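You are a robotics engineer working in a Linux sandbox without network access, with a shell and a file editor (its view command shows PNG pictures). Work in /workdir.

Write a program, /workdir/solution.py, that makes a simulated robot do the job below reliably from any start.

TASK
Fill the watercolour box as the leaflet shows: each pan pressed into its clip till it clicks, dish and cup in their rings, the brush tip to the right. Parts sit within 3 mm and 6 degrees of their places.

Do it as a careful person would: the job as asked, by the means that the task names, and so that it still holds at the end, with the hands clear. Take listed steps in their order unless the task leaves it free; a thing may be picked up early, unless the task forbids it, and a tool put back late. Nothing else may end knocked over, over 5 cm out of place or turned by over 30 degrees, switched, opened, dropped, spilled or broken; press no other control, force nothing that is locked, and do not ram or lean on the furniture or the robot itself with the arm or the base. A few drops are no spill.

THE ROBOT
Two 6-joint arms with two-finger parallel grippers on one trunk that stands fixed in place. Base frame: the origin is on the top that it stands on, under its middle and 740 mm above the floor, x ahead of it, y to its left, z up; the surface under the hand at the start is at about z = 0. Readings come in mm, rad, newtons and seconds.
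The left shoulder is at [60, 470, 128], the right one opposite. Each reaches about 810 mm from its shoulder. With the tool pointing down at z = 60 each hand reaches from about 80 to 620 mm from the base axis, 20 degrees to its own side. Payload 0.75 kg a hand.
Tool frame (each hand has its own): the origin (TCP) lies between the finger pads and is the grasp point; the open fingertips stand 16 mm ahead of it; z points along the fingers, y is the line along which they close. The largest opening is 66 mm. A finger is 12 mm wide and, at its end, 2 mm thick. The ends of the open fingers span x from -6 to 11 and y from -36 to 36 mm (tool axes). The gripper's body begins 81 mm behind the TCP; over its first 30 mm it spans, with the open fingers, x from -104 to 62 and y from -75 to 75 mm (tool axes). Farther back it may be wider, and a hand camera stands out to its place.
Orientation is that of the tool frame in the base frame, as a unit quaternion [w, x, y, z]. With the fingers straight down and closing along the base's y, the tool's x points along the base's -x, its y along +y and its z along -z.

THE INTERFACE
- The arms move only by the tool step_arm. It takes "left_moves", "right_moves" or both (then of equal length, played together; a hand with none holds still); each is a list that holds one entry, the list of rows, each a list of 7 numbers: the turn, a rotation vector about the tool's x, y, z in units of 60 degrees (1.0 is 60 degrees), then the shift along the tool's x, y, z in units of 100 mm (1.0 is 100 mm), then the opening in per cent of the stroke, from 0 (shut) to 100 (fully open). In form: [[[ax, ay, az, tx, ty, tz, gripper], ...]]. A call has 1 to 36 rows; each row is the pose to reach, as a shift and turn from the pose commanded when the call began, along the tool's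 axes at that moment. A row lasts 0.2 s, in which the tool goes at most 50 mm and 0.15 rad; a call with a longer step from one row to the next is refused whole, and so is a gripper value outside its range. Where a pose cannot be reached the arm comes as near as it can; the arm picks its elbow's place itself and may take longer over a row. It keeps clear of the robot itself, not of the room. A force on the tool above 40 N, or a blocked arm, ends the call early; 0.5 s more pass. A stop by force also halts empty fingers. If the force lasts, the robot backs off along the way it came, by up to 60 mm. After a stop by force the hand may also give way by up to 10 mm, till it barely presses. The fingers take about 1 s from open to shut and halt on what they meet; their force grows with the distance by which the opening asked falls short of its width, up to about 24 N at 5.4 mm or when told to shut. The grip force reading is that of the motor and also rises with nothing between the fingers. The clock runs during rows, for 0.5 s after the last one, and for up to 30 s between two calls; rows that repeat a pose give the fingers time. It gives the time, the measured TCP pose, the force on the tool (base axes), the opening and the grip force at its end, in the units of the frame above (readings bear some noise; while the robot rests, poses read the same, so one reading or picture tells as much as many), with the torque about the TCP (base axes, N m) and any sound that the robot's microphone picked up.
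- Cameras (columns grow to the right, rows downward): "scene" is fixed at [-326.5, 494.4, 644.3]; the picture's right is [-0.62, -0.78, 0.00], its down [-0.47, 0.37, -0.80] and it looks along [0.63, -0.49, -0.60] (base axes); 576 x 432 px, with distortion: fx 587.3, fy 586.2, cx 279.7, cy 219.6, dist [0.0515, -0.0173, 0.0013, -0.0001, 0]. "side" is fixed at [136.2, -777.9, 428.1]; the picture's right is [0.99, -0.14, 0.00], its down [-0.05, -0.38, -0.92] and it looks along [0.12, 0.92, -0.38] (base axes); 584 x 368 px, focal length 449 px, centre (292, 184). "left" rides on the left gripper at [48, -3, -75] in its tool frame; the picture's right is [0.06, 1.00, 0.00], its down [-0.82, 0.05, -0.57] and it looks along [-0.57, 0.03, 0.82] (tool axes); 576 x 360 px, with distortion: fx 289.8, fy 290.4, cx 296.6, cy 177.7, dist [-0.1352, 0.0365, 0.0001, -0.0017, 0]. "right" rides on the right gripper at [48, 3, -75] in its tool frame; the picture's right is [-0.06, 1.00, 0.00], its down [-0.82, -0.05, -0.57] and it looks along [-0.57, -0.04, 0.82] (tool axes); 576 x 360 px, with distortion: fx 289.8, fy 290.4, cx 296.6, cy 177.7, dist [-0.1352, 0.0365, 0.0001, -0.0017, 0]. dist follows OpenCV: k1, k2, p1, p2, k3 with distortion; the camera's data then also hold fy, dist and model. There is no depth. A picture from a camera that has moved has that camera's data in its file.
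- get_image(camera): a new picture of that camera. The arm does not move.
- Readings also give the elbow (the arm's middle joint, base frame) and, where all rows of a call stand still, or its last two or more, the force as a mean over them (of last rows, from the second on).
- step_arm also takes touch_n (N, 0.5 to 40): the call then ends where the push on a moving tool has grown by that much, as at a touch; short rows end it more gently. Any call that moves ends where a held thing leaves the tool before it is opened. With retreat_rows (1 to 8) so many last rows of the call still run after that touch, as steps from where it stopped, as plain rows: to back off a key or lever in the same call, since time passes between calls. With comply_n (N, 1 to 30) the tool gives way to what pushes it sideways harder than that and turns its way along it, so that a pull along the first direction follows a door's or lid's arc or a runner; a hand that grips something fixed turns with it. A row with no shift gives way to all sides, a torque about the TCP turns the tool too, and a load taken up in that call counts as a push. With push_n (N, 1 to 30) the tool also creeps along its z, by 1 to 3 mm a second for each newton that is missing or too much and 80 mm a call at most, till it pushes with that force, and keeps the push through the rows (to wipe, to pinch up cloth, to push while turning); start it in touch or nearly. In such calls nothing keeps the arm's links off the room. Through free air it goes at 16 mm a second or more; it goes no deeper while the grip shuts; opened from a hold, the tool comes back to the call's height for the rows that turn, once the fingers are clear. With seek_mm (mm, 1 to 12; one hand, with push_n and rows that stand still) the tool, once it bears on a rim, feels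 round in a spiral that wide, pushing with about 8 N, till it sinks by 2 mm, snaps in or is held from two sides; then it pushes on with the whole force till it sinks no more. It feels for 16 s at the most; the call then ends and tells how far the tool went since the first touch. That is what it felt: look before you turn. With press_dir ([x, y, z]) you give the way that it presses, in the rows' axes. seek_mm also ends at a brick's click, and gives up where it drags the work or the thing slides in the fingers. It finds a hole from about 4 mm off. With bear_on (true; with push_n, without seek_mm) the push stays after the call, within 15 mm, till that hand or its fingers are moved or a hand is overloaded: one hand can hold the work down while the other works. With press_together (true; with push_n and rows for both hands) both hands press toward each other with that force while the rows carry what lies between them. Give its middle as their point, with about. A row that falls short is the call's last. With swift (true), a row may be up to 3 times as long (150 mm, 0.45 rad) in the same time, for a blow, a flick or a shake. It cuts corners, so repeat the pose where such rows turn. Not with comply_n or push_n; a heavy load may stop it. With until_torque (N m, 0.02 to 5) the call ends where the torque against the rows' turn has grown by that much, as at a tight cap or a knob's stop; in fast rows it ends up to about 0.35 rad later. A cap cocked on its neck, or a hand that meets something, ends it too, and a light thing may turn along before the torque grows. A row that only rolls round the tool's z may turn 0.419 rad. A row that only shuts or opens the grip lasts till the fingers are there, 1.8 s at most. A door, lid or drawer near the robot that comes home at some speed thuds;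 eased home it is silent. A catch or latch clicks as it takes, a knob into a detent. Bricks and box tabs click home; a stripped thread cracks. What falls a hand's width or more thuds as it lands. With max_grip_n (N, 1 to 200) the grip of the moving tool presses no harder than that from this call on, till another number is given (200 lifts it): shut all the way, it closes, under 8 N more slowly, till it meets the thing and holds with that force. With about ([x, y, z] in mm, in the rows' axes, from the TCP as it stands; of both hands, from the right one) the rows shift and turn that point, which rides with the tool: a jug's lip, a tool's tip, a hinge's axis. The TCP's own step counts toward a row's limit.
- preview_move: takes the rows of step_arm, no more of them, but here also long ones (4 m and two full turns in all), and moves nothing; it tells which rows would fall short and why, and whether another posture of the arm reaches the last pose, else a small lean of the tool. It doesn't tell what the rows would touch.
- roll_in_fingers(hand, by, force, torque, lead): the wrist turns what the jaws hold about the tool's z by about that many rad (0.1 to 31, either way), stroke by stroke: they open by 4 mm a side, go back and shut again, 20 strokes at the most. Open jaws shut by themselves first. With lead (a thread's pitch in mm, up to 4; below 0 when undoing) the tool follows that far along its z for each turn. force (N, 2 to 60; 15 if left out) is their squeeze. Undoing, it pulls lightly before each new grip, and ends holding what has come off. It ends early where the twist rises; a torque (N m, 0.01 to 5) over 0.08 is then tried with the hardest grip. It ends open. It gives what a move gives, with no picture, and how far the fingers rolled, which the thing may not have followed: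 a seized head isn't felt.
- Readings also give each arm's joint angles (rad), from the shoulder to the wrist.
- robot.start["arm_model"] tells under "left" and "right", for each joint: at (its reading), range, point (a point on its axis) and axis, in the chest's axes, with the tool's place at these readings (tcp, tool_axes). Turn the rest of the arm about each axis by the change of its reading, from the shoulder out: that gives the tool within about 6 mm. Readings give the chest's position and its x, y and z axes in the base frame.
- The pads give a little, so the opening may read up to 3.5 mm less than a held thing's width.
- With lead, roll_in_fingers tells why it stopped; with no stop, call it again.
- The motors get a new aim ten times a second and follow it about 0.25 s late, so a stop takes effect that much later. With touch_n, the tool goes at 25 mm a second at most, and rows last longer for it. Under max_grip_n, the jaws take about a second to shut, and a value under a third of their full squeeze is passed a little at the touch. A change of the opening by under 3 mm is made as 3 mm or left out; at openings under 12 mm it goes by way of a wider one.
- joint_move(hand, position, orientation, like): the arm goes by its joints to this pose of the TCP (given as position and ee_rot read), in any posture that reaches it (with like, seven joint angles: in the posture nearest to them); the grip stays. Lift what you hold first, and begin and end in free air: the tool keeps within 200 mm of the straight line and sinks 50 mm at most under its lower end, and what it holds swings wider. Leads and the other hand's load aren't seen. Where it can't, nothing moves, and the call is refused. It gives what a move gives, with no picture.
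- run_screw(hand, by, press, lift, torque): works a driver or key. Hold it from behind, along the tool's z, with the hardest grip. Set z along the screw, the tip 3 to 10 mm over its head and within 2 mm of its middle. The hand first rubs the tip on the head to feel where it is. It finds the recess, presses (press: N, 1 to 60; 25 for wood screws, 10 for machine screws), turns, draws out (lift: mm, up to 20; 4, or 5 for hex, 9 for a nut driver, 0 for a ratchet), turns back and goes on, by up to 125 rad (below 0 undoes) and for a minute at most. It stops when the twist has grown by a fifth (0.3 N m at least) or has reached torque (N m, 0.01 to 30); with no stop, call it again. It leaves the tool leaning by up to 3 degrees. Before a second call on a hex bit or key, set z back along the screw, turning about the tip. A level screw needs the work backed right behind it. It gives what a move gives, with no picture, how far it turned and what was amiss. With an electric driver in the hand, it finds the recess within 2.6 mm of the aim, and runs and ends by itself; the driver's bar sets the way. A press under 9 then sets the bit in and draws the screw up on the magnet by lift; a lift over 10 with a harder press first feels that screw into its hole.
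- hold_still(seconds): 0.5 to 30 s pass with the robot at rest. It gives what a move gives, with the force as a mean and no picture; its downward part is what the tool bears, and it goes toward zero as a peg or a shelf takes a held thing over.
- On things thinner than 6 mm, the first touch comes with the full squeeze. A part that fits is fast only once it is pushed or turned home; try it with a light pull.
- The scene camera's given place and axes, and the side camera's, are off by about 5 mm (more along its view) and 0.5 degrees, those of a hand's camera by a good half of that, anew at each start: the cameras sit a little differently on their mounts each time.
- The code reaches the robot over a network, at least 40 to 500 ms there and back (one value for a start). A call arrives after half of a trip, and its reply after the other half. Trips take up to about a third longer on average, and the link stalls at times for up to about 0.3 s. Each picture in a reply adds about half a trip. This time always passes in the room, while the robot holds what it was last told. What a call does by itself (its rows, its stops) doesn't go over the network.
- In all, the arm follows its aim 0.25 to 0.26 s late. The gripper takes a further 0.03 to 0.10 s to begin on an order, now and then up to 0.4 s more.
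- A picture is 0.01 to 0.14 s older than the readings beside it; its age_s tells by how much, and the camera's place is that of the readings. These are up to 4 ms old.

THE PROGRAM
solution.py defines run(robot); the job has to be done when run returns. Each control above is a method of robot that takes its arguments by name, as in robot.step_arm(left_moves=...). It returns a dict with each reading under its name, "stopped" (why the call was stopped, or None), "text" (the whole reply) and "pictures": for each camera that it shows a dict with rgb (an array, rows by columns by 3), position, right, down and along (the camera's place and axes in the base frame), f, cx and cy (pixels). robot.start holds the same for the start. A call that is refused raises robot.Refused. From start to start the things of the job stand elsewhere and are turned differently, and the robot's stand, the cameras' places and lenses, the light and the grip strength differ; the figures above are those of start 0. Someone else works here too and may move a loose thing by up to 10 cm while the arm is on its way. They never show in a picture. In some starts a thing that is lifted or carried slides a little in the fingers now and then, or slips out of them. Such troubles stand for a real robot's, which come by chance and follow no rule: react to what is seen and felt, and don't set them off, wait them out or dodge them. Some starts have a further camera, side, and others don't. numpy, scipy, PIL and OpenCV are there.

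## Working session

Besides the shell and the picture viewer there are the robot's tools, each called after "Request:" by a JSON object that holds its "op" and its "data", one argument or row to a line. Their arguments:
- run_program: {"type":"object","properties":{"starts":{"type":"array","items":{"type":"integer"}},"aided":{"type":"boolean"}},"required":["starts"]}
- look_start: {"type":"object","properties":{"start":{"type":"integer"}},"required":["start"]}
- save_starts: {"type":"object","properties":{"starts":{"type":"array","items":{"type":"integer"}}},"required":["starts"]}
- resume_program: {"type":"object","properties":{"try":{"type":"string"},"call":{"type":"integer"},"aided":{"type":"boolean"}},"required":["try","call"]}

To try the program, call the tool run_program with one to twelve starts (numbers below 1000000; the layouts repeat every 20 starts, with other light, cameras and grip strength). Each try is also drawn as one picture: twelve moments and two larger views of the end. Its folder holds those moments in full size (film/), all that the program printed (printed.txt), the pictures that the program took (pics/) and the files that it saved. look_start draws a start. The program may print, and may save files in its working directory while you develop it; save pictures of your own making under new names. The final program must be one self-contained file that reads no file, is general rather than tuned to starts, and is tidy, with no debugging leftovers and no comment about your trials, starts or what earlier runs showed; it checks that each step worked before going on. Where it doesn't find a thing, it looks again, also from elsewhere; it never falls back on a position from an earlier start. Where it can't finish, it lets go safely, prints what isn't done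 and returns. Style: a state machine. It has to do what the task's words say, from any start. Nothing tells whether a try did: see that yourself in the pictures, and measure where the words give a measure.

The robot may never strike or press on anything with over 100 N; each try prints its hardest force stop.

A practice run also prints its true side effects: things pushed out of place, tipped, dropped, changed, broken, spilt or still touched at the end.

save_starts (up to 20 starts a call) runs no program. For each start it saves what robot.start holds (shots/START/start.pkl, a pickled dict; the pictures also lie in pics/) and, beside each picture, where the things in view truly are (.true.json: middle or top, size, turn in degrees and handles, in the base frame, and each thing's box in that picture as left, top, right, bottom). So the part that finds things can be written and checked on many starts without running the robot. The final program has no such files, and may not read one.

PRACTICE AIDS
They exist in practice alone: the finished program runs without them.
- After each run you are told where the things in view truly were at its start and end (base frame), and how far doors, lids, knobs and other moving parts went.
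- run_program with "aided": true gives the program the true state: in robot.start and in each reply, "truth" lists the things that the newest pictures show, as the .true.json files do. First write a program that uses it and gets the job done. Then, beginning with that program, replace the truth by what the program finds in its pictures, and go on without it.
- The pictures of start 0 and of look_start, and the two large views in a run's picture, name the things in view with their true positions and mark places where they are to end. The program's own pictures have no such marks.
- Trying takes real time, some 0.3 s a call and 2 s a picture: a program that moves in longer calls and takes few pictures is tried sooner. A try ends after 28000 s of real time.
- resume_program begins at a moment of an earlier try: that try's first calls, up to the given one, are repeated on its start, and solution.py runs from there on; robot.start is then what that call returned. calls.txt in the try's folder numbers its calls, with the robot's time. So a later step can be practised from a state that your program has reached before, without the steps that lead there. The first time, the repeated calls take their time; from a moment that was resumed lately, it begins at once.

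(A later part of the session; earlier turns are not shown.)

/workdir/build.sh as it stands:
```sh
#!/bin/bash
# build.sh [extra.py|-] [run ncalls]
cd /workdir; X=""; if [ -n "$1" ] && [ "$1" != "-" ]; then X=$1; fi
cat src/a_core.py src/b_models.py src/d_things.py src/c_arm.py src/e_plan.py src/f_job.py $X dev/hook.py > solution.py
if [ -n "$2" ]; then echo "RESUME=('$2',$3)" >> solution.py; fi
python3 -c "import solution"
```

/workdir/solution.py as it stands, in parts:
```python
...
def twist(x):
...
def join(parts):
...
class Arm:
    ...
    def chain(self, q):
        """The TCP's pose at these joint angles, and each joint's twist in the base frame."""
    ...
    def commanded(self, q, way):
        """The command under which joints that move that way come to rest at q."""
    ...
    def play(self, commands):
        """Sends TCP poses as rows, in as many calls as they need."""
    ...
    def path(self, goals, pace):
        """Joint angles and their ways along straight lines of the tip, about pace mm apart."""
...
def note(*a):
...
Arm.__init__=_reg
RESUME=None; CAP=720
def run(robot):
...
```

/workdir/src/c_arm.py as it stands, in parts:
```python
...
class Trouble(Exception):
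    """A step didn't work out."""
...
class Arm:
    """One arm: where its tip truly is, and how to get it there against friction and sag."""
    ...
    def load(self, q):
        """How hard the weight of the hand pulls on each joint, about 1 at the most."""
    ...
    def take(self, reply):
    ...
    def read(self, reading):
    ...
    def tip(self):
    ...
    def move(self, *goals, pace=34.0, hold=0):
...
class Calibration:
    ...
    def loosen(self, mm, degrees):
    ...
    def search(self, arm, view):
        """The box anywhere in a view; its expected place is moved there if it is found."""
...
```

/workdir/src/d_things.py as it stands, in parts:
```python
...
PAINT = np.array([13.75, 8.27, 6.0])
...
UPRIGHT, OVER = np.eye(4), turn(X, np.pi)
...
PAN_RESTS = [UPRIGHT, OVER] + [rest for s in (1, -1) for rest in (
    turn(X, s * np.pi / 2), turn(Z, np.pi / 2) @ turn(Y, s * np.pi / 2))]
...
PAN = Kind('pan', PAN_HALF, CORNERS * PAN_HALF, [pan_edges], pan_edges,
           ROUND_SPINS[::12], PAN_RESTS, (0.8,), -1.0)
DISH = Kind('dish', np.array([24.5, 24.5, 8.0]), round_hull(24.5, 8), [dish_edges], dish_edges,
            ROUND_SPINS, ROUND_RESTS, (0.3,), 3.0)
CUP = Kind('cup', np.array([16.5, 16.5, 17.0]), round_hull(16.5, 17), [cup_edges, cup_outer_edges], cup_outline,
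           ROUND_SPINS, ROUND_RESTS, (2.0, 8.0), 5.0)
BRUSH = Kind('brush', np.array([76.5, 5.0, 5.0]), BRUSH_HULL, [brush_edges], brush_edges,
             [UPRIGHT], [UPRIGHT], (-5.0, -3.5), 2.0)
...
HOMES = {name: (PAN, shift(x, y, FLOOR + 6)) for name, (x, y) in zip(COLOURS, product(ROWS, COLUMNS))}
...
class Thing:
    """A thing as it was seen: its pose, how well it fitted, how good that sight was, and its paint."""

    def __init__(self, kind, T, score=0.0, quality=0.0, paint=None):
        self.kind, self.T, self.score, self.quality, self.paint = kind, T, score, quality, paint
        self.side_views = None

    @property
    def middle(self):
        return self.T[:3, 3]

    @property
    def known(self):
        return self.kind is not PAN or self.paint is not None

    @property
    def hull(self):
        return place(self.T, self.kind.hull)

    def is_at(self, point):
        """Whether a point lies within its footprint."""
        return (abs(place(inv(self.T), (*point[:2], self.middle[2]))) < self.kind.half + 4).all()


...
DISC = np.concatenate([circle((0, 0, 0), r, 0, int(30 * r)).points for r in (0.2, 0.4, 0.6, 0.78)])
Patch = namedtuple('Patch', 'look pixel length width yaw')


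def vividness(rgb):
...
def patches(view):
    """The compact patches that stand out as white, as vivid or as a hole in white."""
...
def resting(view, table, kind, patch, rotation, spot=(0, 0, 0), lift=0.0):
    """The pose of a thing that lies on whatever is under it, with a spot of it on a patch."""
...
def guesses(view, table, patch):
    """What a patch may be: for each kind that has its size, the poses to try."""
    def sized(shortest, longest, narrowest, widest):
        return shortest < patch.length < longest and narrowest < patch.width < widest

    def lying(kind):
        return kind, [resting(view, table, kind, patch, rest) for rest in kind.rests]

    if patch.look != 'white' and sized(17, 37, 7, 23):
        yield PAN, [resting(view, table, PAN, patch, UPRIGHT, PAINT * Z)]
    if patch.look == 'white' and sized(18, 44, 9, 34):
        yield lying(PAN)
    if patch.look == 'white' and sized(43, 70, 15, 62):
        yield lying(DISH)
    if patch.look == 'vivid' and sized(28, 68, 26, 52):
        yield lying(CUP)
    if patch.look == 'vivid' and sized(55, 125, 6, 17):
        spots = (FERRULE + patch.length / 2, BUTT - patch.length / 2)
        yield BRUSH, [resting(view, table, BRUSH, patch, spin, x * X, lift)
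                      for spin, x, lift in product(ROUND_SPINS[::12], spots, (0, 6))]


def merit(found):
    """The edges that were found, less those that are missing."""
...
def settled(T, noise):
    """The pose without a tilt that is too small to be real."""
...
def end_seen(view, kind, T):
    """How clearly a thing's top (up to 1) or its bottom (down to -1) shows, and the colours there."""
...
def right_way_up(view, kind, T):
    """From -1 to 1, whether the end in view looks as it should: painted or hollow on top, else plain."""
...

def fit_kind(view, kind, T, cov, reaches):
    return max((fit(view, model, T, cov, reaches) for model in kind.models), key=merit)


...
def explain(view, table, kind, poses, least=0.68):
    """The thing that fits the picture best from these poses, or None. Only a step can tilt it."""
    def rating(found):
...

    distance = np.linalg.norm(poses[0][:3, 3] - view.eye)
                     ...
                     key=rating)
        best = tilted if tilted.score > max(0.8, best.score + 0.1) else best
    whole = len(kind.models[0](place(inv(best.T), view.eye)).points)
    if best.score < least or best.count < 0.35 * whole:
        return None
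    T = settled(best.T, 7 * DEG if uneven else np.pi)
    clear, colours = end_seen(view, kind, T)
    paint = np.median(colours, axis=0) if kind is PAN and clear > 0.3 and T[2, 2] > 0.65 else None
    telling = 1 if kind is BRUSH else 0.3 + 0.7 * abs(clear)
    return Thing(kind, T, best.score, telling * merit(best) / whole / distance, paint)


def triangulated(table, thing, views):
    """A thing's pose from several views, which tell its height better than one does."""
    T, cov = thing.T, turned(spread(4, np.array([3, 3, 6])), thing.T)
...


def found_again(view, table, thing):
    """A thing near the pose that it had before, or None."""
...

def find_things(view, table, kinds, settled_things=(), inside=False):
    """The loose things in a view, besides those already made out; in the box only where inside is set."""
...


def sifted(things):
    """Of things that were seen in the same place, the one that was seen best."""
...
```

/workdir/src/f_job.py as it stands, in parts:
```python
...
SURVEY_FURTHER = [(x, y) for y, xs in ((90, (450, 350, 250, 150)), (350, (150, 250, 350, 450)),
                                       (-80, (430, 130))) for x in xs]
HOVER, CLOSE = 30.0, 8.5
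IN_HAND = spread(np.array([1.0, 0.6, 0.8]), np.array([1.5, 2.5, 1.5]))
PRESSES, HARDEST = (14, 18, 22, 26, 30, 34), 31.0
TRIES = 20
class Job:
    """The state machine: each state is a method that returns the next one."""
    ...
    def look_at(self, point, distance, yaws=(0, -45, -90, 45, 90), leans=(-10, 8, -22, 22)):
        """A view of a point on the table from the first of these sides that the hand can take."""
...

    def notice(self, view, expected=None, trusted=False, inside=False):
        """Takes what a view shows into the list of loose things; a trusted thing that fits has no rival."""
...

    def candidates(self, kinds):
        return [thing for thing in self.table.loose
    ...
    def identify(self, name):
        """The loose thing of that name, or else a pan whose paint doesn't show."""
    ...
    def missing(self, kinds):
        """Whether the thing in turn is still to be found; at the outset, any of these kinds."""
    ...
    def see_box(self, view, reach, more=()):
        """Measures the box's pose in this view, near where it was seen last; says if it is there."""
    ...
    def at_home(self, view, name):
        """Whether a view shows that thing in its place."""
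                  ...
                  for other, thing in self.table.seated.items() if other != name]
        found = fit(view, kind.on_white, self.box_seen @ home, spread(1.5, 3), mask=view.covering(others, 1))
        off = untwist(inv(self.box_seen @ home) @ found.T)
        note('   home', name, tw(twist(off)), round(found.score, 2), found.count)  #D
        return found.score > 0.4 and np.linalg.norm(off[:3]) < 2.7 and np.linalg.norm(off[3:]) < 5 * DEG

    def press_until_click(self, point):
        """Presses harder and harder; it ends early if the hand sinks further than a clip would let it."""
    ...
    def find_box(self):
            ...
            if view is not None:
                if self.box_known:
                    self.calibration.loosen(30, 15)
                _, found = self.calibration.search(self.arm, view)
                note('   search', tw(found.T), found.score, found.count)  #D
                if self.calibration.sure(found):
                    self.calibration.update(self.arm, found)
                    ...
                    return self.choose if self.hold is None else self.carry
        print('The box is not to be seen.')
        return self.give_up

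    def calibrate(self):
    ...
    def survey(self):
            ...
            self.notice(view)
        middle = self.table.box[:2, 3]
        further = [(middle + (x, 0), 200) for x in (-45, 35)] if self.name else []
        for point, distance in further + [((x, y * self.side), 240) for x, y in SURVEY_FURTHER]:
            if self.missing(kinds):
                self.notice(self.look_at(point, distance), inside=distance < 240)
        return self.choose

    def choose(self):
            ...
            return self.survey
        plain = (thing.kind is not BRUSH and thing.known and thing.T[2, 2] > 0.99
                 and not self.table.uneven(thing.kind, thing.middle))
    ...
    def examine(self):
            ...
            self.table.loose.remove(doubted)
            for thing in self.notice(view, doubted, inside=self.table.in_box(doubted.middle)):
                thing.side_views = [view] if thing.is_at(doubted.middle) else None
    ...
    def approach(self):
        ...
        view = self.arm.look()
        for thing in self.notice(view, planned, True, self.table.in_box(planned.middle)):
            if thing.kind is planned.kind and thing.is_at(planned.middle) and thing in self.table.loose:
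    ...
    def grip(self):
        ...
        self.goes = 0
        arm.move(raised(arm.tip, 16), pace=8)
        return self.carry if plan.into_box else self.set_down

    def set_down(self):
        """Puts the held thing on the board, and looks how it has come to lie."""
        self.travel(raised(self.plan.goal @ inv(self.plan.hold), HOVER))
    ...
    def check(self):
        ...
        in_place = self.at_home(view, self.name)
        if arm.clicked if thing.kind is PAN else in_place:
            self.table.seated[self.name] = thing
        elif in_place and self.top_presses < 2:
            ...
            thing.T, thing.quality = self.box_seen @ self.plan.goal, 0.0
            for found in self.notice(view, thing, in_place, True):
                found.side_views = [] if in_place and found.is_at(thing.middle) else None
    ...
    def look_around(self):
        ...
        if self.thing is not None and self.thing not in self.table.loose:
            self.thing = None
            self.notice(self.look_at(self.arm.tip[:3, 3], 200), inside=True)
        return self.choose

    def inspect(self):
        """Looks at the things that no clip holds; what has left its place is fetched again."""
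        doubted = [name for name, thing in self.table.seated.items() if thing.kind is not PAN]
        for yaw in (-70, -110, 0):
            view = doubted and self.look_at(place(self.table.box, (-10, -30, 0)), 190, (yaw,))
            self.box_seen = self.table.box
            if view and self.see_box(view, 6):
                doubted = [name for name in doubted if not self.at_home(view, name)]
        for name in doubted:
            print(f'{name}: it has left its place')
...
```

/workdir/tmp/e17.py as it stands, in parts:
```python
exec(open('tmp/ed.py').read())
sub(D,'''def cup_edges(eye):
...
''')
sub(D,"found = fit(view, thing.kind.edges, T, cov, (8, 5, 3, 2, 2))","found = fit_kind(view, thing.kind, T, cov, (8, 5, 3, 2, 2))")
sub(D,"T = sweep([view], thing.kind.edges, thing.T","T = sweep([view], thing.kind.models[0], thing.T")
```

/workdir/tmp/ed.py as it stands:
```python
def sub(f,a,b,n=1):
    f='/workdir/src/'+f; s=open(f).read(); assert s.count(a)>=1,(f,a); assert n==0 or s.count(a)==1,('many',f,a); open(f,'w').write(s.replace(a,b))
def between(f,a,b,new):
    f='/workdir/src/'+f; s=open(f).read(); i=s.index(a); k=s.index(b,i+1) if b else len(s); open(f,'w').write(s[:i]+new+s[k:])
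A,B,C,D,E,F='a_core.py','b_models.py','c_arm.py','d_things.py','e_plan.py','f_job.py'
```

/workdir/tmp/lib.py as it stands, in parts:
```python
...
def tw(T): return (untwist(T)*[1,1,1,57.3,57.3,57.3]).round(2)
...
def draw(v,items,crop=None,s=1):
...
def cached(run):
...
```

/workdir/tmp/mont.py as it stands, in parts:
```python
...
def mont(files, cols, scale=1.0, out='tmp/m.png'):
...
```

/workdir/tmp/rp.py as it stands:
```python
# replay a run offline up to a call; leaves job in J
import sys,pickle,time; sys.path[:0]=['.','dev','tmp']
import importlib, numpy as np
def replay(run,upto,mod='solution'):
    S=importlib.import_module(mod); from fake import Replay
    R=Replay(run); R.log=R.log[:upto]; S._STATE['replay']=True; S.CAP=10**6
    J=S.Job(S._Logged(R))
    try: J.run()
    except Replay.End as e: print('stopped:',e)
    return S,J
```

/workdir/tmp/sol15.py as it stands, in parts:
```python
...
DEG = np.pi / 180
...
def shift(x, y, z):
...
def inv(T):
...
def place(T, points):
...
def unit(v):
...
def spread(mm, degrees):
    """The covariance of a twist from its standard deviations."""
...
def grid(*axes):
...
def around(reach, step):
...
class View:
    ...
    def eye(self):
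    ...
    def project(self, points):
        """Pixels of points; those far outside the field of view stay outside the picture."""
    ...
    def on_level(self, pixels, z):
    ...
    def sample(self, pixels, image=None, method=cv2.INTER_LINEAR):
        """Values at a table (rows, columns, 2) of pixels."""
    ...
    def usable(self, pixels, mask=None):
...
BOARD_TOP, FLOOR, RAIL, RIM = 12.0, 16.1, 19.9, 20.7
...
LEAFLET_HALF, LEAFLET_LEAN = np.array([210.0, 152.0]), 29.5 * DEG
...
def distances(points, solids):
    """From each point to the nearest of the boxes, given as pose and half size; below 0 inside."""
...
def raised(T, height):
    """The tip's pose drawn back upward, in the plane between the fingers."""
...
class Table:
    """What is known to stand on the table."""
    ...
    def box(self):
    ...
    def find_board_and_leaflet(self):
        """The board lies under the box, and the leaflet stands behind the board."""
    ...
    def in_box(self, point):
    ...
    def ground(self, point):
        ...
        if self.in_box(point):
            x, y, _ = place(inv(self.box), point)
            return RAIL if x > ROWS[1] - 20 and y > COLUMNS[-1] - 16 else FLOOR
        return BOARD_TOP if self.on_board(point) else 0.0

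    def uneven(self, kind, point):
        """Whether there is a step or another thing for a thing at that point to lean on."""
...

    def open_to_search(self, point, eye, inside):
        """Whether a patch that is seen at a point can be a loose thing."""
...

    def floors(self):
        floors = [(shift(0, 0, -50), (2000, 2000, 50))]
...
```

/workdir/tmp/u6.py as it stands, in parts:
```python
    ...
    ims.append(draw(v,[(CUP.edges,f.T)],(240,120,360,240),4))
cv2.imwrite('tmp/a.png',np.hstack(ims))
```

```bash
cd /workdir && export OMP_NUM_THREADS=1 OPENBLAS_NUM_THREADS=1 && cat > tmp/e18.py <<'E'
exec(open('tmp/ed.py').read())
sub(D,'''        yield PAN, [resting(view, table, PAN, patch, UPRIGHT, PAINT * Z)]
''','''        rests = [UPRIGHT] + PAN_RESTS[2::2] * int(patch.width < 14)
        yield PAN, [resting(view, table, PAN, patch, rest, PAINT * Z) for rest in rests]
''')
between(D,'def find_things(','def sifted(','''def find_things(view, table, kinds, settled_things=(), inside=()):
    """The loose things in a view, besides those already made out; in the box only by the looks named."""
    found = list(settled_things)
    for patch in sorted(patches(view), key=lambda patch: patch.look == 'white'):
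        point = view.on_level([patch.pixel], 22.0)[0]
        sure = [thing for thing in found if thing in settled_things or thing.score > 0.9 < thing.T[2, 2]]
        if (table.open_to_search(point, view.eye) and (patch.look in inside or not table.in_box(point))
                and not any(thing.is_at(point) for thing in sure)):
            things = [explain(view, table, kind, poses)
                      for kind, poses in guesses(view, table, patch) if kind in kinds]
            found += [thing for thing in things if thing and table.has_room_for(thing, view.eye)]
    return sifted(found)


''')
sub(D,'''    def __init__(self, kind, T, score=0.0, quality=0.0, paint=None):
        self.kind, self.T, self.score, self.quality, self.paint = kind, T, score, quality, paint
''','''    def __init__(self, kind, T, score, quality, paint, blank):
        self.kind, self.T, self.score, self.quality = kind, T, score, quality
        self.paint, self.blank = paint, blank
''')
sub(D,'''    """A thing as it was seen: its pose, how well it fitted, how good that sight was, and its paint."""
''','''    """A thing as it was seen: its pose, how well it fitted, how good that sight was, its paint,
    and whether nothing but a white outline showed."""
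''')
sub(D,'''    return Thing(kind, T, best.score, telling * merit(best) / whole / distance, paint)
''','''    blank = right_way_up(view, kind, T) < 0.3 or clear < 0 if kind is PAN else kind is DISH and T[2, 2] < 0.8
    return Thing(kind, T, best.score, telling * merit(best) / whole / distance, paint, blank)
''')
sub(D,"Patch = namedtuple('Patch', 'look pixel length width yaw')\n","Patch = namedtuple('Patch', 'look pixel length width yaw')\nCOLOURED, ANY_LOOK = ('vivid', 'hole'), ('vivid', 'hole', 'white')\n")
sub(E,'''            x, y, _ = place(inv(self.box), point)
            return RAIL if''','''            x, y, _ = place(inv(self.box), point)
            for kind, home in map(HOMES.get, self.seated):
                if (abs(place(inv(home), (x, y, 0))[:2]) < kind.half[:2] + 4).all():
                    return home[2, 3] + kind.half[2]
            return RAIL if''')
between(E,'    def open_to_search(','    def floors(','''    def open_to_search(self, point, eye):
        """Whether a patch that is seen at a point can be a loose thing."""
        sight = unit(eye - point)
        x, y, _ = place(inv(self.leaflet), point)
        if self.in_box(point):
            return sight[2] > 0.72 and not self.shows_seated(point, eye)
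        return (sight[2] > 0.55 and (x < -5 or abs(y) > LEAFLET_HALF[0] + 5)
                and distances(point, self.robot_parts) > 0 and -60 < point[0] < 620 and abs(point[1]) < 620)

    def shows_seated(self, point, eye):
        """Whether the line of sight to a point meets the middle of a seated thing's top."""
        tops = [place(self.box @ home, kind.half * Z) for kind, home in map(HOMES.get, self.seated)]
        return any(np.linalg.norm(np.cross(top - point, unit(eye - point))) < 4.5 for top in tops)

    def has_room_for(self, thing, eye):
        """Whether a thing isn't a picture on the leaflet, a seated thing or an empty clip or ring."""
        x, y, _ = place(inv(self.leaflet), thing.middle)
        empty = [place(self.box, home[:3, 3]) for name, (_, home) in HOMES.items() if name not in self.seated]
        return ((x < -3 or abs(y) > LEAFLET_HALF[0])
                and not self.shows_seated(place(thing.T, thing.kind.half * Z), eye)
                and not (thing.blank and any(np.hypot(*(home - thing.middle)[:2]) < 14 for home in empty)))

''')
sub(F,'''    def notice(self, view, expected=None, trusted=False, inside=False):''','''    def notice(self, view, expected=None, trusted=False, inside=()):''')
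sub(F,'''    def candidates(self, kinds):''','''    def looks_in_box(self, point=None):
        """The looks by which the thing in turn is sought in the box, if that point is there.
        Empty clips look like white pans."""
        if point is not None and not self.table.in_box(point):
            return ()
        return ANY_LOOK if HOMES[self.name][0] is DISH else COLOURED

    def candidates(self, kinds):''')
sub(F,'''        middle = self.table.box[:2, 3]
        further = [(middle + (x, 0), 200) for x in (-45, 35)] if self.name else []
        for point, distance in further + [((x, y * self.side), 240) for x, y in SURVEY_FURTHER]:
            if self.missing(kinds):
                self.notice(self.look_at(point, distance), inside=distance < 240)
        return self.choose
''','''        box_views = []
        for x, y, yaw in SURVEY_BOX if self.name else ():
            if self.missing(kinds):
                box_views.append(self.look_at(place(self.table.box, (x, y, 0)), 200, (yaw, yaw + 45, yaw - 45)))
                self.notice(box_views[-1], inside=self.looks_in_box())
        for x, y in SURVEY_FURTHER:
            if self.missing(kinds):
                self.notice(self.look_at((x, y * self.side), 240))
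        for view in box_views:
            if self.missing(kinds):
                self.notice(view, inside=ANY_LOOK)
        return self.choose
''')
sub(F,"HOVER, CLOSE =","# Points in the box, and the yaws from which to look at them for a thing that has gone missing.\nSURVEY_BOX = [(-40, 0, 0), (30, 0, 0), (0, 45, -90), (0, -45, 90)]\nHOVER, CLOSE =")
sub(F,"inside=self.table.in_box(doubted.middle))","inside=self.looks_in_box(doubted.middle))")
sub(F,"True, self.table.in_box(planned.middle))","True, self.looks_in_box(planned.middle))")
sub(F,"in_place, True):","in_place, self.looks_in_box()):")
sub(F,'''            self.thing = None
            self.notice(self.look_at(self.arm.tip[:3, 3], 200), inside=True)
''','''            self.thing, point = None, self.arm.tip[:3, 3]
            for k, yaws in enumerate(((0, -45, 45), (-110, -70, -150), (110, 70, 150))):
                if k == 0 or self.identify(self.name) is None:
                    self.notice(self.look_at(point, 200, yaws), inside=self.looks_in_box())
''')
sub(F,'''        plain = (thing.kind is not BRUSH''','''        self.table.loose = [other for other in self.table.loose
                            if other is thing or not (other.blank and self.table.in_box(other.middle))]
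        plain = (thing.kind is not BRUSH''')
sub(F,'''self.box_seen @ home, spread(1.5, 3), mask''','''self.box_seen @ home, IN_PLACE, mask''')
sub(F,"PRESSES, HARDEST =","IN_PLACE = spread(1.5, np.array([1.0, 1.0, 3.0]))\nPRESSES, HARDEST =")
sub(F,'''    def press_until_click(''','''    def astray(self, names):
        """Those of these things that no view from several sides shows in their places."""
        for yaw in (-70, -110, 0):
            view = names and self.look_at(place(self.table.box, (-10, -30, 0)), 190, (yaw,))
            self.box_seen = self.table.box
            if view and self.see_box(view, 6):
                names = [name for name in names if not self.at_home(view, name)]
        return names

    def press_until_click(''')
sub(F,'''        doubted = [name for name, thing in self.table.seated.items() if thing.kind is not PAN]
        for yaw in (-70, -110, 0):
            view = doubted and self.look_at(place(self.table.box, (-10, -30, 0)), 190, (yaw,))
            self.box_seen = self.table.box
            if view and self.see_box(view, 6):
                doubted = [name for name in doubted if not self.at_home(view, name)]
''','''        doubted = self.astray([name for name, thing in self.table.seated.items() if thing.kind is not PAN])
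''')
sub(F,'''        if arm.clicked if thing.kind is PAN else in_place:
''','''        if arm.clicked if thing.kind is PAN else in_place or not self.astray([self.name]):
''')
E
python3 tmp/e18.py; grep -n "Thing(" src/*.py
cat > tmp/u11.py <<'E'
# at_home on things that are there or not
exec(open('tmp/lib.py').read())
import collections
R=collections.defaultdict(list)
for run in sys.argv[1:]:
    C,arms,V,truth=cached(run); L=open(f'runs/{run}/dbg.txt').read().split('\n'); at={}
    for l in L:
        if '   home ' in l: at.setdefault(l.split('home ')[1].split()[0],[]).append(int(l[1:].split()[0]))
    J=Job.__new__(Job); J.table=Table(C); J.arm=arms['right']; J.arm.clarity=0.8; out=[]
    globals()['note']=lambda *a: out.append(a)
    for name in ('dish','cup','brush'):
        for i in sorted(set(at.get(name,[])+at.get('dish',[])[:1]+at.get('cup',[])[:1]+[9,11,16,18,20,at.get('black',[0])[0]])):
            if i not in V: continue
            J.table.seated={k:Thing(HOMES[k][0],np.eye(4),0,0,None,False) for k,j in at.items() if j[0]<=i}; J.box_seen=C.box
            if not J.see_box(V[i],6): continue
            ok=J.at_home(V[i],name); there=name in J.table.seated; a=out[-1]
            R[name,there].append((ok,run[4:],i,a[2],float(a[3]),a[4]))
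for k,v in R.items():
    print(k,len(v),'yes',sum(x[0] for x in v),'score',np.percentile([x[4] for x in v],(0,10,50,90,100)),'pos',np.percentile([np.linalg.norm(x[3][:3]) for x in v],(10,50,90,100)),'rot',np.percentile([np.linalg.norm(x[3][3:]) for x in v],(50,100)))
    for x in [x for x in v if x[0]!=k[1]][:5]: print('   ',x)
E
python3 tmp/u11.py 015_start1 015_start2 015_start3 015_start5 015_start7 015_start9 015_start10 015_start13 015_start15 015_start17 015_start18 012_start0 013_start14
```

```text
src/d_things.py:296:    return Thing(kind, T, best.score, telling * merit(best) / whole / distance, paint, blank)
('dish', False) 78 yes 39 score [0.07 0.3  0.41 0.49 0.63] pos [0.68 1.54 2.49 3.03] rot [0.3  0.64]
    (np.True_, 'start1', 11, array([ 1.51, -0.81,  0.  , -0.04,  0.02, -0.  ]), 0.44, 55)
    (np.True_, 'start1', 16, array([-1.61,  0.59, -0.52, -0.12, -0.56,  0.  ]), 0.49, 87)
    (np.True_, 'start1', 18, array([-0.53,  1.1 ,  1.82, -0.06,  0.06, -0.01]), 0.43, 55)
    (np.True_, 'start2', 11, array([ 1.21, -0.8 , -0.12, -0.04, -0.03, -0.  ]), 0.43, 51)
    (np.True_, 'start2', 16, array([-1.75,  0.04, -0.54,  0.08, -0.62,  0.01]), 0.47, 84)
('dish', True) 37 yes 26 score [0.19 0.25 0.83 0.97 1.  ] pos [0.47 0.97 3.21 4.52] rot [0.38 1.08]
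    (np.False_, 'start1', 321, array([ 0.42,  0.67,  1.25, -0.08, -0.01, -0.  ]), 0.21, 33)
    (np.False_, 'start1', 342, array([ 0.81,  4.45,  0.1 , -0.04, -0.61, -0.  ]), 0.88, 157)
    (np.False_, 'start2', 294, array([-0.02,  1.44,  0.75, -0.02, -0.05, -0.  ]), 0.19, 30)
    (np.False_, 'start2', 313, array([ 1.72,  0.53,  0.73, -0.01, -0.04,  0.  ]), 0.27, 22)
    (np.False_, 'start2', 335, array([ 0.67,  0.69,  0.17, -0.1 , -0.05,  0.  ]), 0.22, 40)
('cup', False) 91 yes 15 score [0.   0.19 0.38 0.85 1.  ] pos [1.18 2.66 5.36 6.15] rot [0.4  3.09]
    (np.True_, 'start1', 16, array([ 2.32,  1.23,  0.45, -0.21,  0.46, -0.01]), 0.96, 128)
    (np.True_, 'start3', 282, array([-0.74,  0.83,  0.4 ,  0.3 ,  0.36, -0.  ]), 0.65, 35)
    (np.True_, 'start3', 304, array([ 1.7 , -0.07, -0.24, -0.01, -0.22, -0.  ]), 0.48, 15)
    (np.True_, 'start7', 292, array([-0.97, -0.82,  0.84, -0.09,  0.1 , -0.  ]), 0.64, 29)
    (np.True_, 'start9', 288, array([-0.36,  1.85, -0.01,  0.3 ,  0.11, -0.  ]), 0.7, 19)
('cup', True) 26 yes 23 score [0.24 0.6  0.83 0.92 0.96] pos [0.65 1.35 2.2  4.24] rot [0.23 0.98]
    (np.False_, 'start1', 342, array([-0.41,  4.22,  0.14, -0.5 , -0.06, -0.  ]), 0.93, 84)
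    (np.False_, 'start2', 313, array([ 0.24,  0.93, -0.41, -0.11,  0.04,  0.  ]), 0.24, 22)
    (np.False_, 'start2', 335, array([-1.68,  3.54,  0.05,  0.46,  0.87, -0.02]), 0.29, 26)
('brush', False) 104 yes 0 score [0.   0.   0.15 0.25 0.33] pos [0.   0.97 2.66 4.33] rot [0.64 3.63]
('brush', True) 26 yes 22 score [0.56 0.88 0.93 0.98 1.  ] pos [0.6  1.42 2.95 5.37] rot [0.41 3.07]
    (np.False_, 'start1', 365, array([ 2.35, -0.05,  2.11,  0.  , -1.22,  0.15]), 0.88, 137)
    (np.False_, 'start2', 333, array([ 4.58, -0.5 ,  2.76,  0.02, -1.57,  0.44]), 0.89, 139)
    (np.False_, 'start10', 350, array([-2.61,  0.46, -0.68,  0.  , -0.29,  0.59]), 0.94, 47)
    (np.False_, 'start13', 418, array([-3.32,  0.7 , -0.95, -0.  , -0.4 ,  0.64]), 0.94, 44)
```

```bash
cd /workdir && export OMP_NUM_THREADS=1 OPENBLAS_NUM_THREADS=1 && cat > tmp/u12.py <<'E'
exec(open('tmp/lib.py').read())
ims=[]
for run,i in (('015_start1',342),('015_start2',333),('015_start13',418)):
    C,arms,V,truth=cached(run); L=open(f'runs/{run}/dbg.txt').read().split('\n'); at={}
    for l in L:
        if '   home ' in l: at.setdefault(l.split('home ')[1].split()[0],[]).append(int(l[1:].split()[0]))
    print([re.sub(' +',' ',l) for l in L if l.startswith(f'[{i} ')][:3])
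    J=Job.__new__(Job); J.table=Table(C); J.arm=arms['right']; J.arm.clarity=0.8; globals()['note']=print
    J.table.seated={k:Thing(HOMES[k][0],np.eye(4),0,0,None,False) for k,j in at.items() if j[0]<=i}; J.box_seen=C.box
    J.see_box(V[i],6); ims.append(draw(V[i],[(box_edges,J.box_seen)]))
cv2.imwrite('tmp/a.png',np.hstack(ims))
E
python3 tmp/u12.py
```

```text
['[342 t=552.0] box [ 0.34 0.02 0.44 -0.09 -0.24 -0.06] 0.86 184', '[342 t=552.0] home cup [-0.15 0.05 0.2 -0.21 -0.3 -0. ] 0.92 83', '[342 t=552.0] == choose cup']
   box [ 0.54 -0.33  0.28 -0.14 -0.09  1.13] 0.69 146
['[333 t=508.1] box [-0.25 0.09 0.04 -0.1 -0.14 -0.06] 0.98 140', '[333 t=508.1] home brush [-0.26 -0.65 0.73 0.15 -0.92 0.25] 0.94 147', '[333 t=508.1] == choose brush']
   box [ 0.5   1.65  0.27 -0.14 -0.29  0.49] 0.64 92
['[418 t=774.0] box [ 0.07 -0.76 0.17 0.18 0.17 -0.03] 0.89 292', '[418 t=774.0] home dish [-0.13 -0.34 -0.32 -0.74 -1.63 -0. ] 0.85 152', '[418 t=774.0] home cup [-0.71 1.83 0.39 3.91 1.09 -0.01] 0.85 91']
   box [ 1.58 -0.89 -0.82 -0.89 -0.44 -0.87] 0.89 303
```

```bash
cd /workdir && export OMP_NUM_THREADS=1 OPENBLAS_NUM_THREADS=1 && cat > tmp/u13.py <<'E'
import pickle,glob,re,numpy as np
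for f in sorted(glob.glob('runs/015_*/log.pkl')):
    st,log=pickle.load(open(f,'rb')); seq=[]
    for i,(n,kw,r) in enumerate(log):
        if n=='get_image':
            for t in r['truth']:
                if 'paint box' in t['name']:
                    p=(*t['centre'][:2],t['yaw'])
                    if not seq or max(abs(np.subtract(p,seq[-1][1])))>1.5: seq.append((i+1,p))
    sc=[float(l.split()[-2]) for l in open(f.replace('log.pkl','dbg.txt')) if '   box [' in l]
    cal=np.median([float(re.findall(r'[\d.]+(?=\),)',l)[0]) for l in open(f.replace('log.pkl','dbg.txt')) if '   cal (' in l][:7])
    print(f[9:16],[(i,)+tuple(np.subtract(p,seq[0][1]).astype(int).tolist()) for i,p in seq[1:]],'cal %.2f'%cal,'box scores',np.percentile(sc,(0,10,50)).round(2))
E
python3 tmp/u13.py
```

```text
start1/ [(70, 0, 2, 1), (215, -1, 4, 1)] cal 0.90 box scores [0.69 0.77 0.86]
start10 [(139, -1, -2, 0), (285, -1, -4, 0)] cal 0.90 box scores [0.71 0.75 0.81]
start13 [(223, 1, -2, -1), (416, 2, -4, -1)] cal 0.87 box scores [0.71 0.76 0.84]
start15 [(234, -2, -1, 0)] cal 0.90 box scores [0.59 0.73 0.82]
start17 [(123, -2, 0, 0)] cal 0.91 box scores [0.65 0.71 0.8 ]
start18 [(84, 0, 2, 0), (214, -2, 3, 1), (254, 0, 3, 1)] cal 0.87 box scores [0.66 0.76 0.83]
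start2/ [(119, 0, 3, 1), (160, 0, 5, 1), (252, 1, 7, 1)] cal 0.94 box scores [0.68 0.81 0.88]
start3/ [(125, -2, 1, 1), (233, -4, 3, 2)] cal 0.94 box scores [0.73 0.82 0.88]
start5/ [(228, 1, 2, 0)] cal 0.88 box scores [0.52 0.56 0.79]
start7/ [(172, -2, -1, 0)] cal 0.90 box scores [0.61 0.72 0.83]
start8/ [(145, 0, -2, 0)] cal 0.90 box scores [0.73 0.79 0.85]
start9/ [(157, -2, 1, 1), (288, -4, 2, 1)] cal 0.92 box scores [0.75 0.83 0.92]
```

```bash
cd /workdir && export OMP_NUM_THREADS=1 OPENBLAS_NUM_THREADS=1 && cat > tmp/e19.py <<'E'
exec(open('tmp/ed.py').read())
sub(F,'''        return found.score > 0.4 and np.linalg.norm(off[:3]) < 2.7 and np.linalg.norm(off[3:]) < 5 * DEG
''','''        colours = end_seen(view, kind, found.T)[1]
        empty_ring = (kind is DISH and found.score < 0.66
                      or kind is CUP and (colours is None or vividness(np.median(colours, axis=0)) < 0.4))
        return (found.score > 0.4 and not empty_ring
                and np.linalg.norm(off[:3]) < 2.7 and np.linalg.norm(off[3:]) < 5 * DEG)
''')
sub(F,'''        print('The box is not to be seen.')
        return self.give_up
''','''        if self.box_known:
            raise Trouble('the box is not to be seen')
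        print('The box is not to be seen.')
        return self.give_up
''')
sub(F,'''        arm.move(raised(arm.tip, 16), pace=8)
        return self.carry

''','''        arm.move(raised(arm.tip, 16), pace=8)
        self.placing = False
        return self.find_box

''')
E
python3 tmp/e19.py; python3 tmp/u11.py 015_start3 015_start5 015_start7 015_start9 015_start15 015_start17 015_start18 012_start0 | cut -c1-150
cat > tmp/u14.py <<'E'
exec(open('tmp/lib.py').read())
for run in ('015_start15','015_start8','015_start17','015_start3'):
    C,arms,V,truth=cached(run); b0=C.box.copy(); st,log=pickle.load(open(f'runs/{run}/log.pkl','rb')); out=[]
    C.cov=np.diag(np.r_[Arm.DOUBT,Arm.DOUBT,0,0,0]**2)*0.01; C.loosen(30,15)
    for i,v in V.items():
        if i<200 or len(out)>7 or np.linalg.norm(v.eye-b0[:3,3])<215 or v.usable(v.project(place(b0,grid(around(70,10),around(100,10),[20])))).mean()<0.6: continue
        a=arms[v.side]; a.take(log[i-2][2]); C.box=b0@shift(40,-50,0)
        g,f=C.search(a,v); out.append((i,round(float(f.score),2),f.count,round(float(np.linalg.norm((f.T-b0)[:3,3])))))
    print(run,out)
E
python3 tmp/u14.py
```

```text
('dish', False) 48 yes 0 score [0.23 0.3  0.4  0.51 0.63] pos [0.76 1.55 2.49 3.03] rot [0.31 0.64]
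('dish', True) 22 yes 18 score [0.23 0.57 0.82 0.96 1.  ] pos [0.43 0.84 2.97 3.81] rot [0.45 1.08]
    (False, 'start5', 293, array([ 0.22,  2.5 ,  2.87,  0.43, -0.08, -0.01]), 0.56, 90)
    (False, 'start7', 339, array([ 0.56,  0.38, -0.46,  0.22, -0.13,  0.  ]), 0.65, 55)
    (np.False_, 'start17', 329, array([-1.2 ,  0.8 ,  2.81,  0.15, -0.12, -0.01]), 0.23, 37)
    (False, 'start18', 349, array([ 0.37,  3.38, -1.16,  0.01, -0.08,  0.  ]), 0.47, 75)
('cup', False) 56 yes 0 score [0.   0.21 0.41 0.84 1.  ] pos [1.22 2.75 5.17 6.15] rot [0.38 3.09]
('cup', True) 16 yes 16 score [0.57 0.67 0.83 0.92 0.96] pos [0.55 1.28 2.01 2.23] rot [0.25 0.43]
('brush', False) 64 yes 0 score [0.   0.   0.15 0.25 0.29] pos [0.   0.95 2.67 4.33] rot [0.55 3.17]
('brush', True) 16 yes 16 score [0.88 0.89 0.93 0.99 1.  ] pos [0.47 1.26 2.37 2.58] rot [0.35 0.93]
015_start15 [(303, 0.83, 206, 4), (307, 0.75, 429, 3), (315, 0.79, 478, 3), (317, 0.75, 467, 2), (339, 0.8, 467, 2), (341, 0.82, 438, 3), (345, 0.76, 399, 3), (347, 0.8, 483, 3)]
015_start8 [(592, 0.67, 470, 3), (608, 0.87, 627, 4), (610, 0.67, 506, 3), (640, 0.83, 480, 4), (676, 0.79, 453, 4)]
015_start17 []
015_start3 [(312, 0.76, 380, 6), (322, 0.75, 352, 6)]
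```

```bash
cd /workdir && export OMP_NUM_THREADS=1 OPENBLAS_NUM_THREADS=1 && cat > dev/drop.py <<'E'


# ---- development only: lets things fall on the way, to practise the recovery
_carry=Job.carry; _move=Arm.move; _DROP={'done':set()}
def _dropping_carry(s):
    rng=_DROP.setdefault('rng',np.random.default_rng(int(abs(s.arms[0].home.sum())*1e4)+7))
    if s.name not in _DROP['done']:
        _DROP['done'].add(s.name)
        if rng.random()<(0.4 if s.thing.kind is PAN else 0.75): _DROP['at']=rng.uniform(0.35,1.0)
    return _carry(s)
def _dropping_move(s,*goals,**kw):
    if 'at' not in _DROP: return _move(s,*goals,**kw)
    steps,_=s.path(goals,34.0); c=[s.chain(s.commanded(q,w))[0] for q,w in steps]; k=max(1,int(len(c)*_DROP.pop('at')))
    s.play(c[:k]); note('== INJECTED DROP',s.tip[:3,3]); s.opening=min(66,s.width+9); s.play((c+c[-1:]*2)[k:k+2])
    raise Trouble('injected slip')
_dropping_carry.__name__='carry'; Job.carry=_dropping_carry; Arm.move=_dropping_move
E
./build.sh dev/drop.py && sed -i 's/^RESUME=None; CAP=720/RESUME=None; CAP=850/' solution.py && cp solution.py tmp/sol16.py && python3 -m pyflakes solution.py 2>/dev/null | head; cat dev/fake.py | head -30
```

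```text
import pickle,numpy as np
class Replay:
    class Refused(Exception): pass
    class End(BaseException): pass
    def __init__(s,run):
        s.start,s.log=pickle.load(open(f'runs/{run}/log.pkl','rb')); s.i=0
    def __getattr__(s,name):
        def call(**kw):
            if s.i>=len(s.log): raise s.End('end of log')
            n,k,r=s.log[s.i]; s.i+=1
            if n!=name: raise s.End(f'diverged at {s.i}: {name} vs {n}')
            if isinstance(r,tuple): raise s.Refused(r[1])
            return r
        return call
```

```bash
cd /workdir && export OMP_NUM_THREADS=1 OPENBLAS_NUM_THREADS=1 && (python3 tmp/r1.py 015_start13 015_start3 014_start4 015_start17 > tmp/c1.txt 2>&1 &); ./build.sh; cp solution.py tmp/solx.py; cp tmp/sol16.py solution.py; python3 - <<'E'
import sys; sys.path[:0]=['tmp']
from rp import *
S,J=replay('015_start10',200,'solx'); print('\n'.join(l[:120] for l in S._DBG[-4:]))
E
python3 tmp/r1.py 015_start15 015_start18 | cut -c1-170; sleep 30; cut -c1-170 tmp/c1.txt
```

```text
stopped: end of log
[199 t=348.0] == choose teal
[199 t=348.0] == plan_grip green
[199 t=348.0]    plan left [307.47 211.54  17.43   0.    -0.   176.87] pick [-0.02 -0.34 -0.94] hold [  -0.86    0.     
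[199 t=348.0] == approach green
015_start15 56 0 survey found 13 41
015_start18 73 0 survey found 13 45
   015_start13 76 brush [179. 111.   5.] 0 0.68 q 1.2 el 0.78 None | 412 ([225.0, -296.0, 23.0], 6)
   015_start13 133 pan [173. 292.  13.] 64 0.94 q 1.2 el 0.92 None | 4 ([173.0, 290.0, 14.0], 36)
   015_start13 167 pan [178. 287.  14.] 104 0.83 q 1.8 el 0.95 None | 2 ([173.0, 290.0, 14.0], 36)
   015_start13 204 pan [175. 291.  10.] 90 0.75 q 2.6 el 0.85 None | 3 ([173.0, 290.0, 14.0], 36)
   015_start13 246 dish [375.   6.  45.] 74 0.98 q 0.7 el 0.74 None | 175 ([430.0, -157.0, 20.0], 0)
015_start13 100 5 survey found 13 68
   015_start3 24 pan [ 464. -261.   30.] 39 0.83 q 0.5 el 0.62 None | 304 ([406.0, 42.0, 18.0], 0)
   015_start3 145 pan [298.  46.  27.] 48 0.87 q 0.9 el 0.61 None | 11 ([289.0, 59.0, 18.0], 0)
015_start3 62 2 survey found 13 47
   014_start4 28 pan [ 324. -165.   27.] 90 0.82 q 0.3 el 0.96 None | 270 ([306.0, 102.0, 18.0], 0)
   014_start4 185 pan [116.  48.  28.] 46 0.91 q 0.6 el 0.7 None | 122 ([240.0, 41.0, 22.0], 0)
014_start4 108 2 survey found 13 54
```

```bash
cd /workdir && export OMP_NUM_THREADS=1 OPENBLAS_NUM_THREADS=1 && tail -5 tmp/c1.txt | cut -c1-150; cat > tmp/u15.py <<'E'
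exec(open('tmp/lib.py').read())
ims=[]; cache={}
for a in sys.argv[1:]:
    run,i,x,y=a.split(':'); i=int(i)
    if run not in cache:
        C,arms,V,truth=cached(run); tb=Table(C); tb.views=[v for k,v in V.items() if k<=56][2:]; tb.find_board_and_leaflet(); cache[run]=V,tb
    V,tb=cache[run]; v=V[i]; F=[f for f in find_things(v,tb,[PAN,DISH,CUP,BRUSH]) if np.hypot(*(f.middle[:2]-(float(x),float(y))))<15]
    u=np.clip(v.project((float(x),float(y),22)),(50,50),(526,310)).astype(int)
    im=draw(v,[(f.kind.models[0],f.T) for f in F],(u[0]-50,u[1]-50,u[0]+50,u[1]+50),3); cv2.putText(im,a[4:],(3,14),0,0.45,(0,255,255),1); ims.append(im)
    print(a,[(f.kind.name,round(between(f.T[:3,2],Z)/DEG),round(float(f.score),2),bool(f.blank)) for f in F])
mont(ims,5,1.0,'tmp/a.png')
E
python3 tmp/u15.py 015_start13:76:179:111 015_start13:133:173:292 015_start13:167:178:287 015_start13:204:175:291 015_start13:246:375:6 015_start3:24:464:-261 015_start3:145:298:46 014_start4:28:324:-165 014_start4:185:116:48
```

```text
   015_start3 145 pan [298.  46.  27.] 48 0.87 q 0.9 el 0.61 None | 11 ([289.0, 59.0, 18.0], 0)
015_start3 62 2 survey found 13 47
   014_start4 28 pan [ 324. -165.   27.] 90 0.82 q 0.3 el 0.96 None | 270 ([306.0, 102.0, 18.0], 0)
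   014_start4 185 pan [116.  48.  28.] 46 0.91 q 0.6 el 0.7 None | 122 ([240.0, 41.0, 22.0], 0)
014_start4 108 2 survey found 13 54
015_start13:76:179:111 [('brush', 0, 0.68, False)]
015_start13:133:173:292 [('pan', 64, 0.94, True)]
015_start13:167:178:287 [('pan', 104, 0.83, True)]
015_start13:204:175:291 [('pan', 90, 0.75, True)]
015_start13:246:375:6 [('dish', 74, 0.97, True)]
015_start3:24:464:-261 [('pan', 39, 0.83, True)]
015_start3:145:298:46 [('pan', 48, 0.87, True)]
014_start4:28:324:-165 [('pan', 90, 0.82, True)]
014_start4:185:116:48 [('pan', 46, 0.91, True)]
```

View /workdir/tmp/a.png

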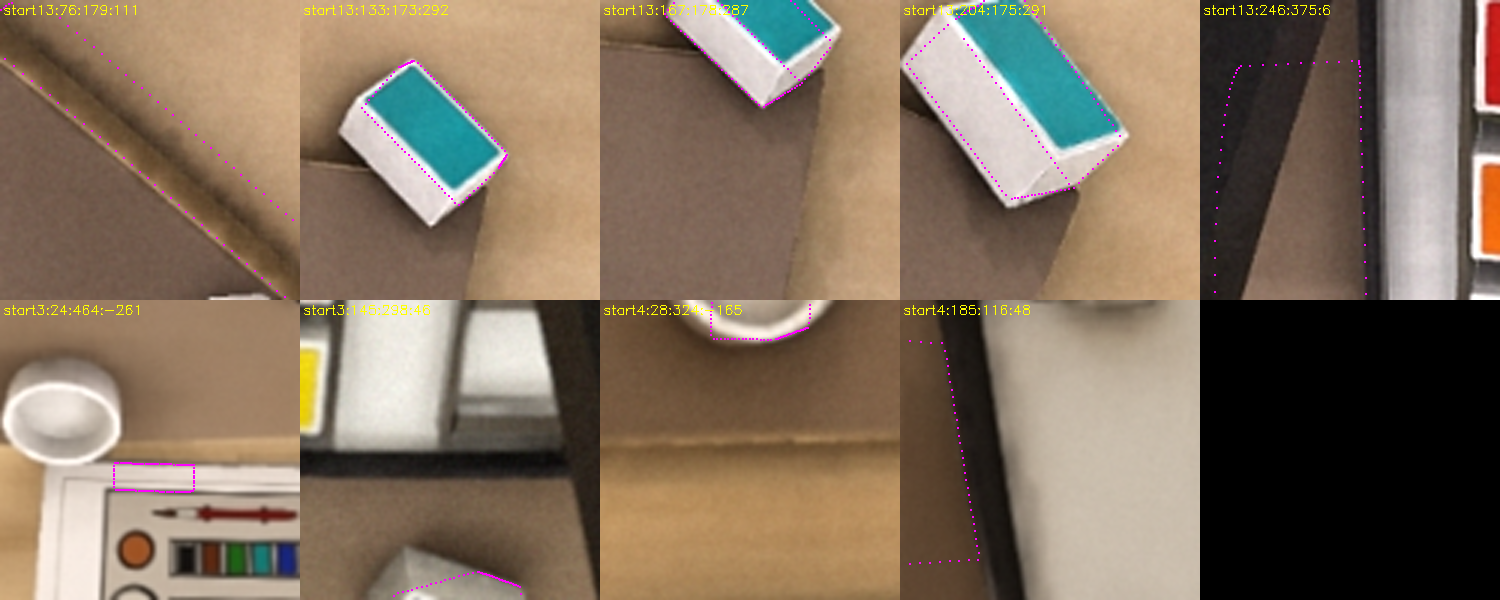

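```bash
cd /workdir && export OMP_NUM_THREADS=1 OPENBLAS_NUM_THREADS=1 && cat > tmp/e20.py <<'E'
exec(open('tmp/ed.py').read())
between(D,"    whole = len(kind.models[0]","def triangulated(",'''    whole = len(kind.models[0](place(inv(best.T), view.eye)).points)
    T = settled(best.T, 7 * DEG if uneven else np.pi)
    clear, colours = end_seen(view, kind, T)
    blank = min(clear, right_way_up(view, kind, T)) < 0.3 if kind is PAN else kind is DISH and T[2, 2] < 0.8
    if best.score < least or best.count < (0.55 if blank else 0.35) * whole or blank and not pale(view, kind, T):
        return None
    paint = np.median(colours, axis=0) if kind is PAN and not blank and T[2, 2] > 0.65 else None
    telling = 1 if kind is BRUSH else 0.3 + 0.7 * abs(clear)
    return Thing(kind, T, best.score, telling * merit(best) / whole / distance, paint, blank)


''')
sub(D,'def fit_kind(','''def pale(view, kind, T):
    """Whether a thing's body shows as white."""
    colours = view.sample(view.project(place(T, grid(*[around(0.6, 0.3)] * 3) * kind.half))[None])[0]
    return np.percentile(colours.min(1), 80) > 0.5 * view.white and np.median(vividness(colours)) < 0.3


def fit_kind(''')
E
python3 tmp/e20.py; (python3 tmp/r1.py 015_start13 015_start3 014_start4 > tmp/c1.txt 2>&1 &);  python3 tmp/r1.py 015_start15 015_start5 015_start17 | cut -c1-170; sleep 20; cut -c1-170 tmp/c1.txt; sed -i 's/kind.edges/kind.models[0]/' tmp/u3.py; python3 - <<'E'
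exec(open('tmp/lib.py').read())
for run,ii in (('015_start13',(117,120,133,136,138,150,153,155,185,187,190)),('014_start4',(48,79,81,96,98,100,119,127,130)),('015_start15',(54,138))):
    C,arms,V,truth=cached(run); tb=Table(C); tb.views=[v for k,v in V.items() if k<=56][2:]; tb.find_board_and_leaflet()
    for i in ii: print(i,[(tw(f.T).round().astype(int).tolist(),bool(f.blank)) for f in find_things(V[i],tb,[PAN]) if f.T[2,2]<0.5],end='; ')
    print()
E
```

```text
015_start15 54 0 survey found 13 40
   015_start5 24 dish [ 469. -244.    8.] 0 0.93 q 2.0 el 0.65 None | 14 ([453.0, -245.0, 20.0], 0)
   015_start5 48 pan [249. 320.  11.] 88 0.99 q 1.6 el 0.78 None | 2 ([252.0, 319.0, 13.0], 30)
015_start5 58 2 survey found 13 85
015_start17 60 0 survey found 13 47
   015_start13 76 brush [179. 111.   5.] 0 0.68 q 1.2 el 0.78 None | 412 ([225.0, -296.0, 23.0], 6)
   015_start13 204 pan [175. 291.  10.] 90 0.75 q 2.6 el 0.85 None | 3 ([173.0, 290.0, 14.0], 36)
015_start13 95 2 survey found 13 65
   015_start3 24 pan [ 464. -261.   30.] 39 0.83 q 0.5 el 0.62 None | 304 ([406.0, 42.0, 18.0], 0)
015_start3 59 1 survey found 13 46
014_start4 105 0 survey found 13 50
117 []; 120 [([153, 48, 10, -69, -70, 70], True)]; 133 [([217, 209, 18, 110, 143, 0], True)]; 136 [([217, 209, 18, 110, 143, 0], True)]; 138 [([216, 209, 18, 110, 143, 0], True)]; 150 [([240, 230, 22, 61, 80, 80], True)]; 153 [([240, 230, 22, -61, -81, 81], True)]; 155 []; 185 [([240, 230, 22, -62, -80, 80], True)]; 187 [([238, 230, 22, -62, -80, 80], False)]; 190 [([238, 230, 22, -61, -81, 81], False)]; 
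48 [([47, 267, 6, 109, 143, 0], True)]; 79 [([47, 267, 6, 109, 143, 0], True)]; 81 [([47, 269, 6, 109, 143, 0], True)]; 96 [([155, 261, 22, -62, -80, 80], True)]; 98 [([155, 263, 27, 119, 15, -119], False)]; 100 [([155, 258, 27, -120, -15, -120], True)]; 119 [([149, 265, 22, -58, -84, 84], True)]; 127 [([149, 266, 22, -58, -84, 84], False)]; 130 [([150, 265, 27, 116, 21, -116], False)]; 
54 [([341, 334, 9, -90, -4, 4], True)]; 138 [([341, 334, 11, -90, -4, 4], False)]; 
```

```bash
cd /workdir && export OMP_NUM_THREADS=1 OPENBLAS_NUM_THREADS=1 && sed -i 's/np.percentile(colours.min(1), 80) > 0.5/np.percentile(colours.min(1), 90) > 0.5/' src/d_things.py && python3 - <<'E'
exec(open('tmp/lib.py').read())
C,arms,V,truth=cached('015_start13'); tb=Table(C); tb.views=[v for k,v in V.items() if k<=56][2:]; tb.find_board_and_leaflet()
for i,x in ((117,[153,48,10,68.8,70,70]),(155,[240,230,22,-61,-81,81]),(153,[240,230,22,61,81,81])):
    t=found_again(V[i],tb,Thing(PAN,twist(np.multiply(x,[1,1,1,DEG,DEG,DEG])),0,0,None,True)); print(i,t and (tw(t.T),t.score,t.blank))
E
./build.sh dev/drop.py && sed -i 's/^RESUME=None; CAP=720/RESUME=None; CAP=850/' solution.py && cp solution.py tmp/sol16.py
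```

```text
117 (array([153.5 ,  48.62,   9.86, -68.79, -70.06,  70.06]), np.float64(0.8115942028985508), np.True_)
155 (array([241.16, 230.59,  22.09, -60.9 , -80.98,  80.98]), np.float64(0.9347826086956522), np.True_)
153 (array([240.71, 230.48,  22.15, -61.26, -80.53,  80.53]), np.float64(1.0), np.True_)
```

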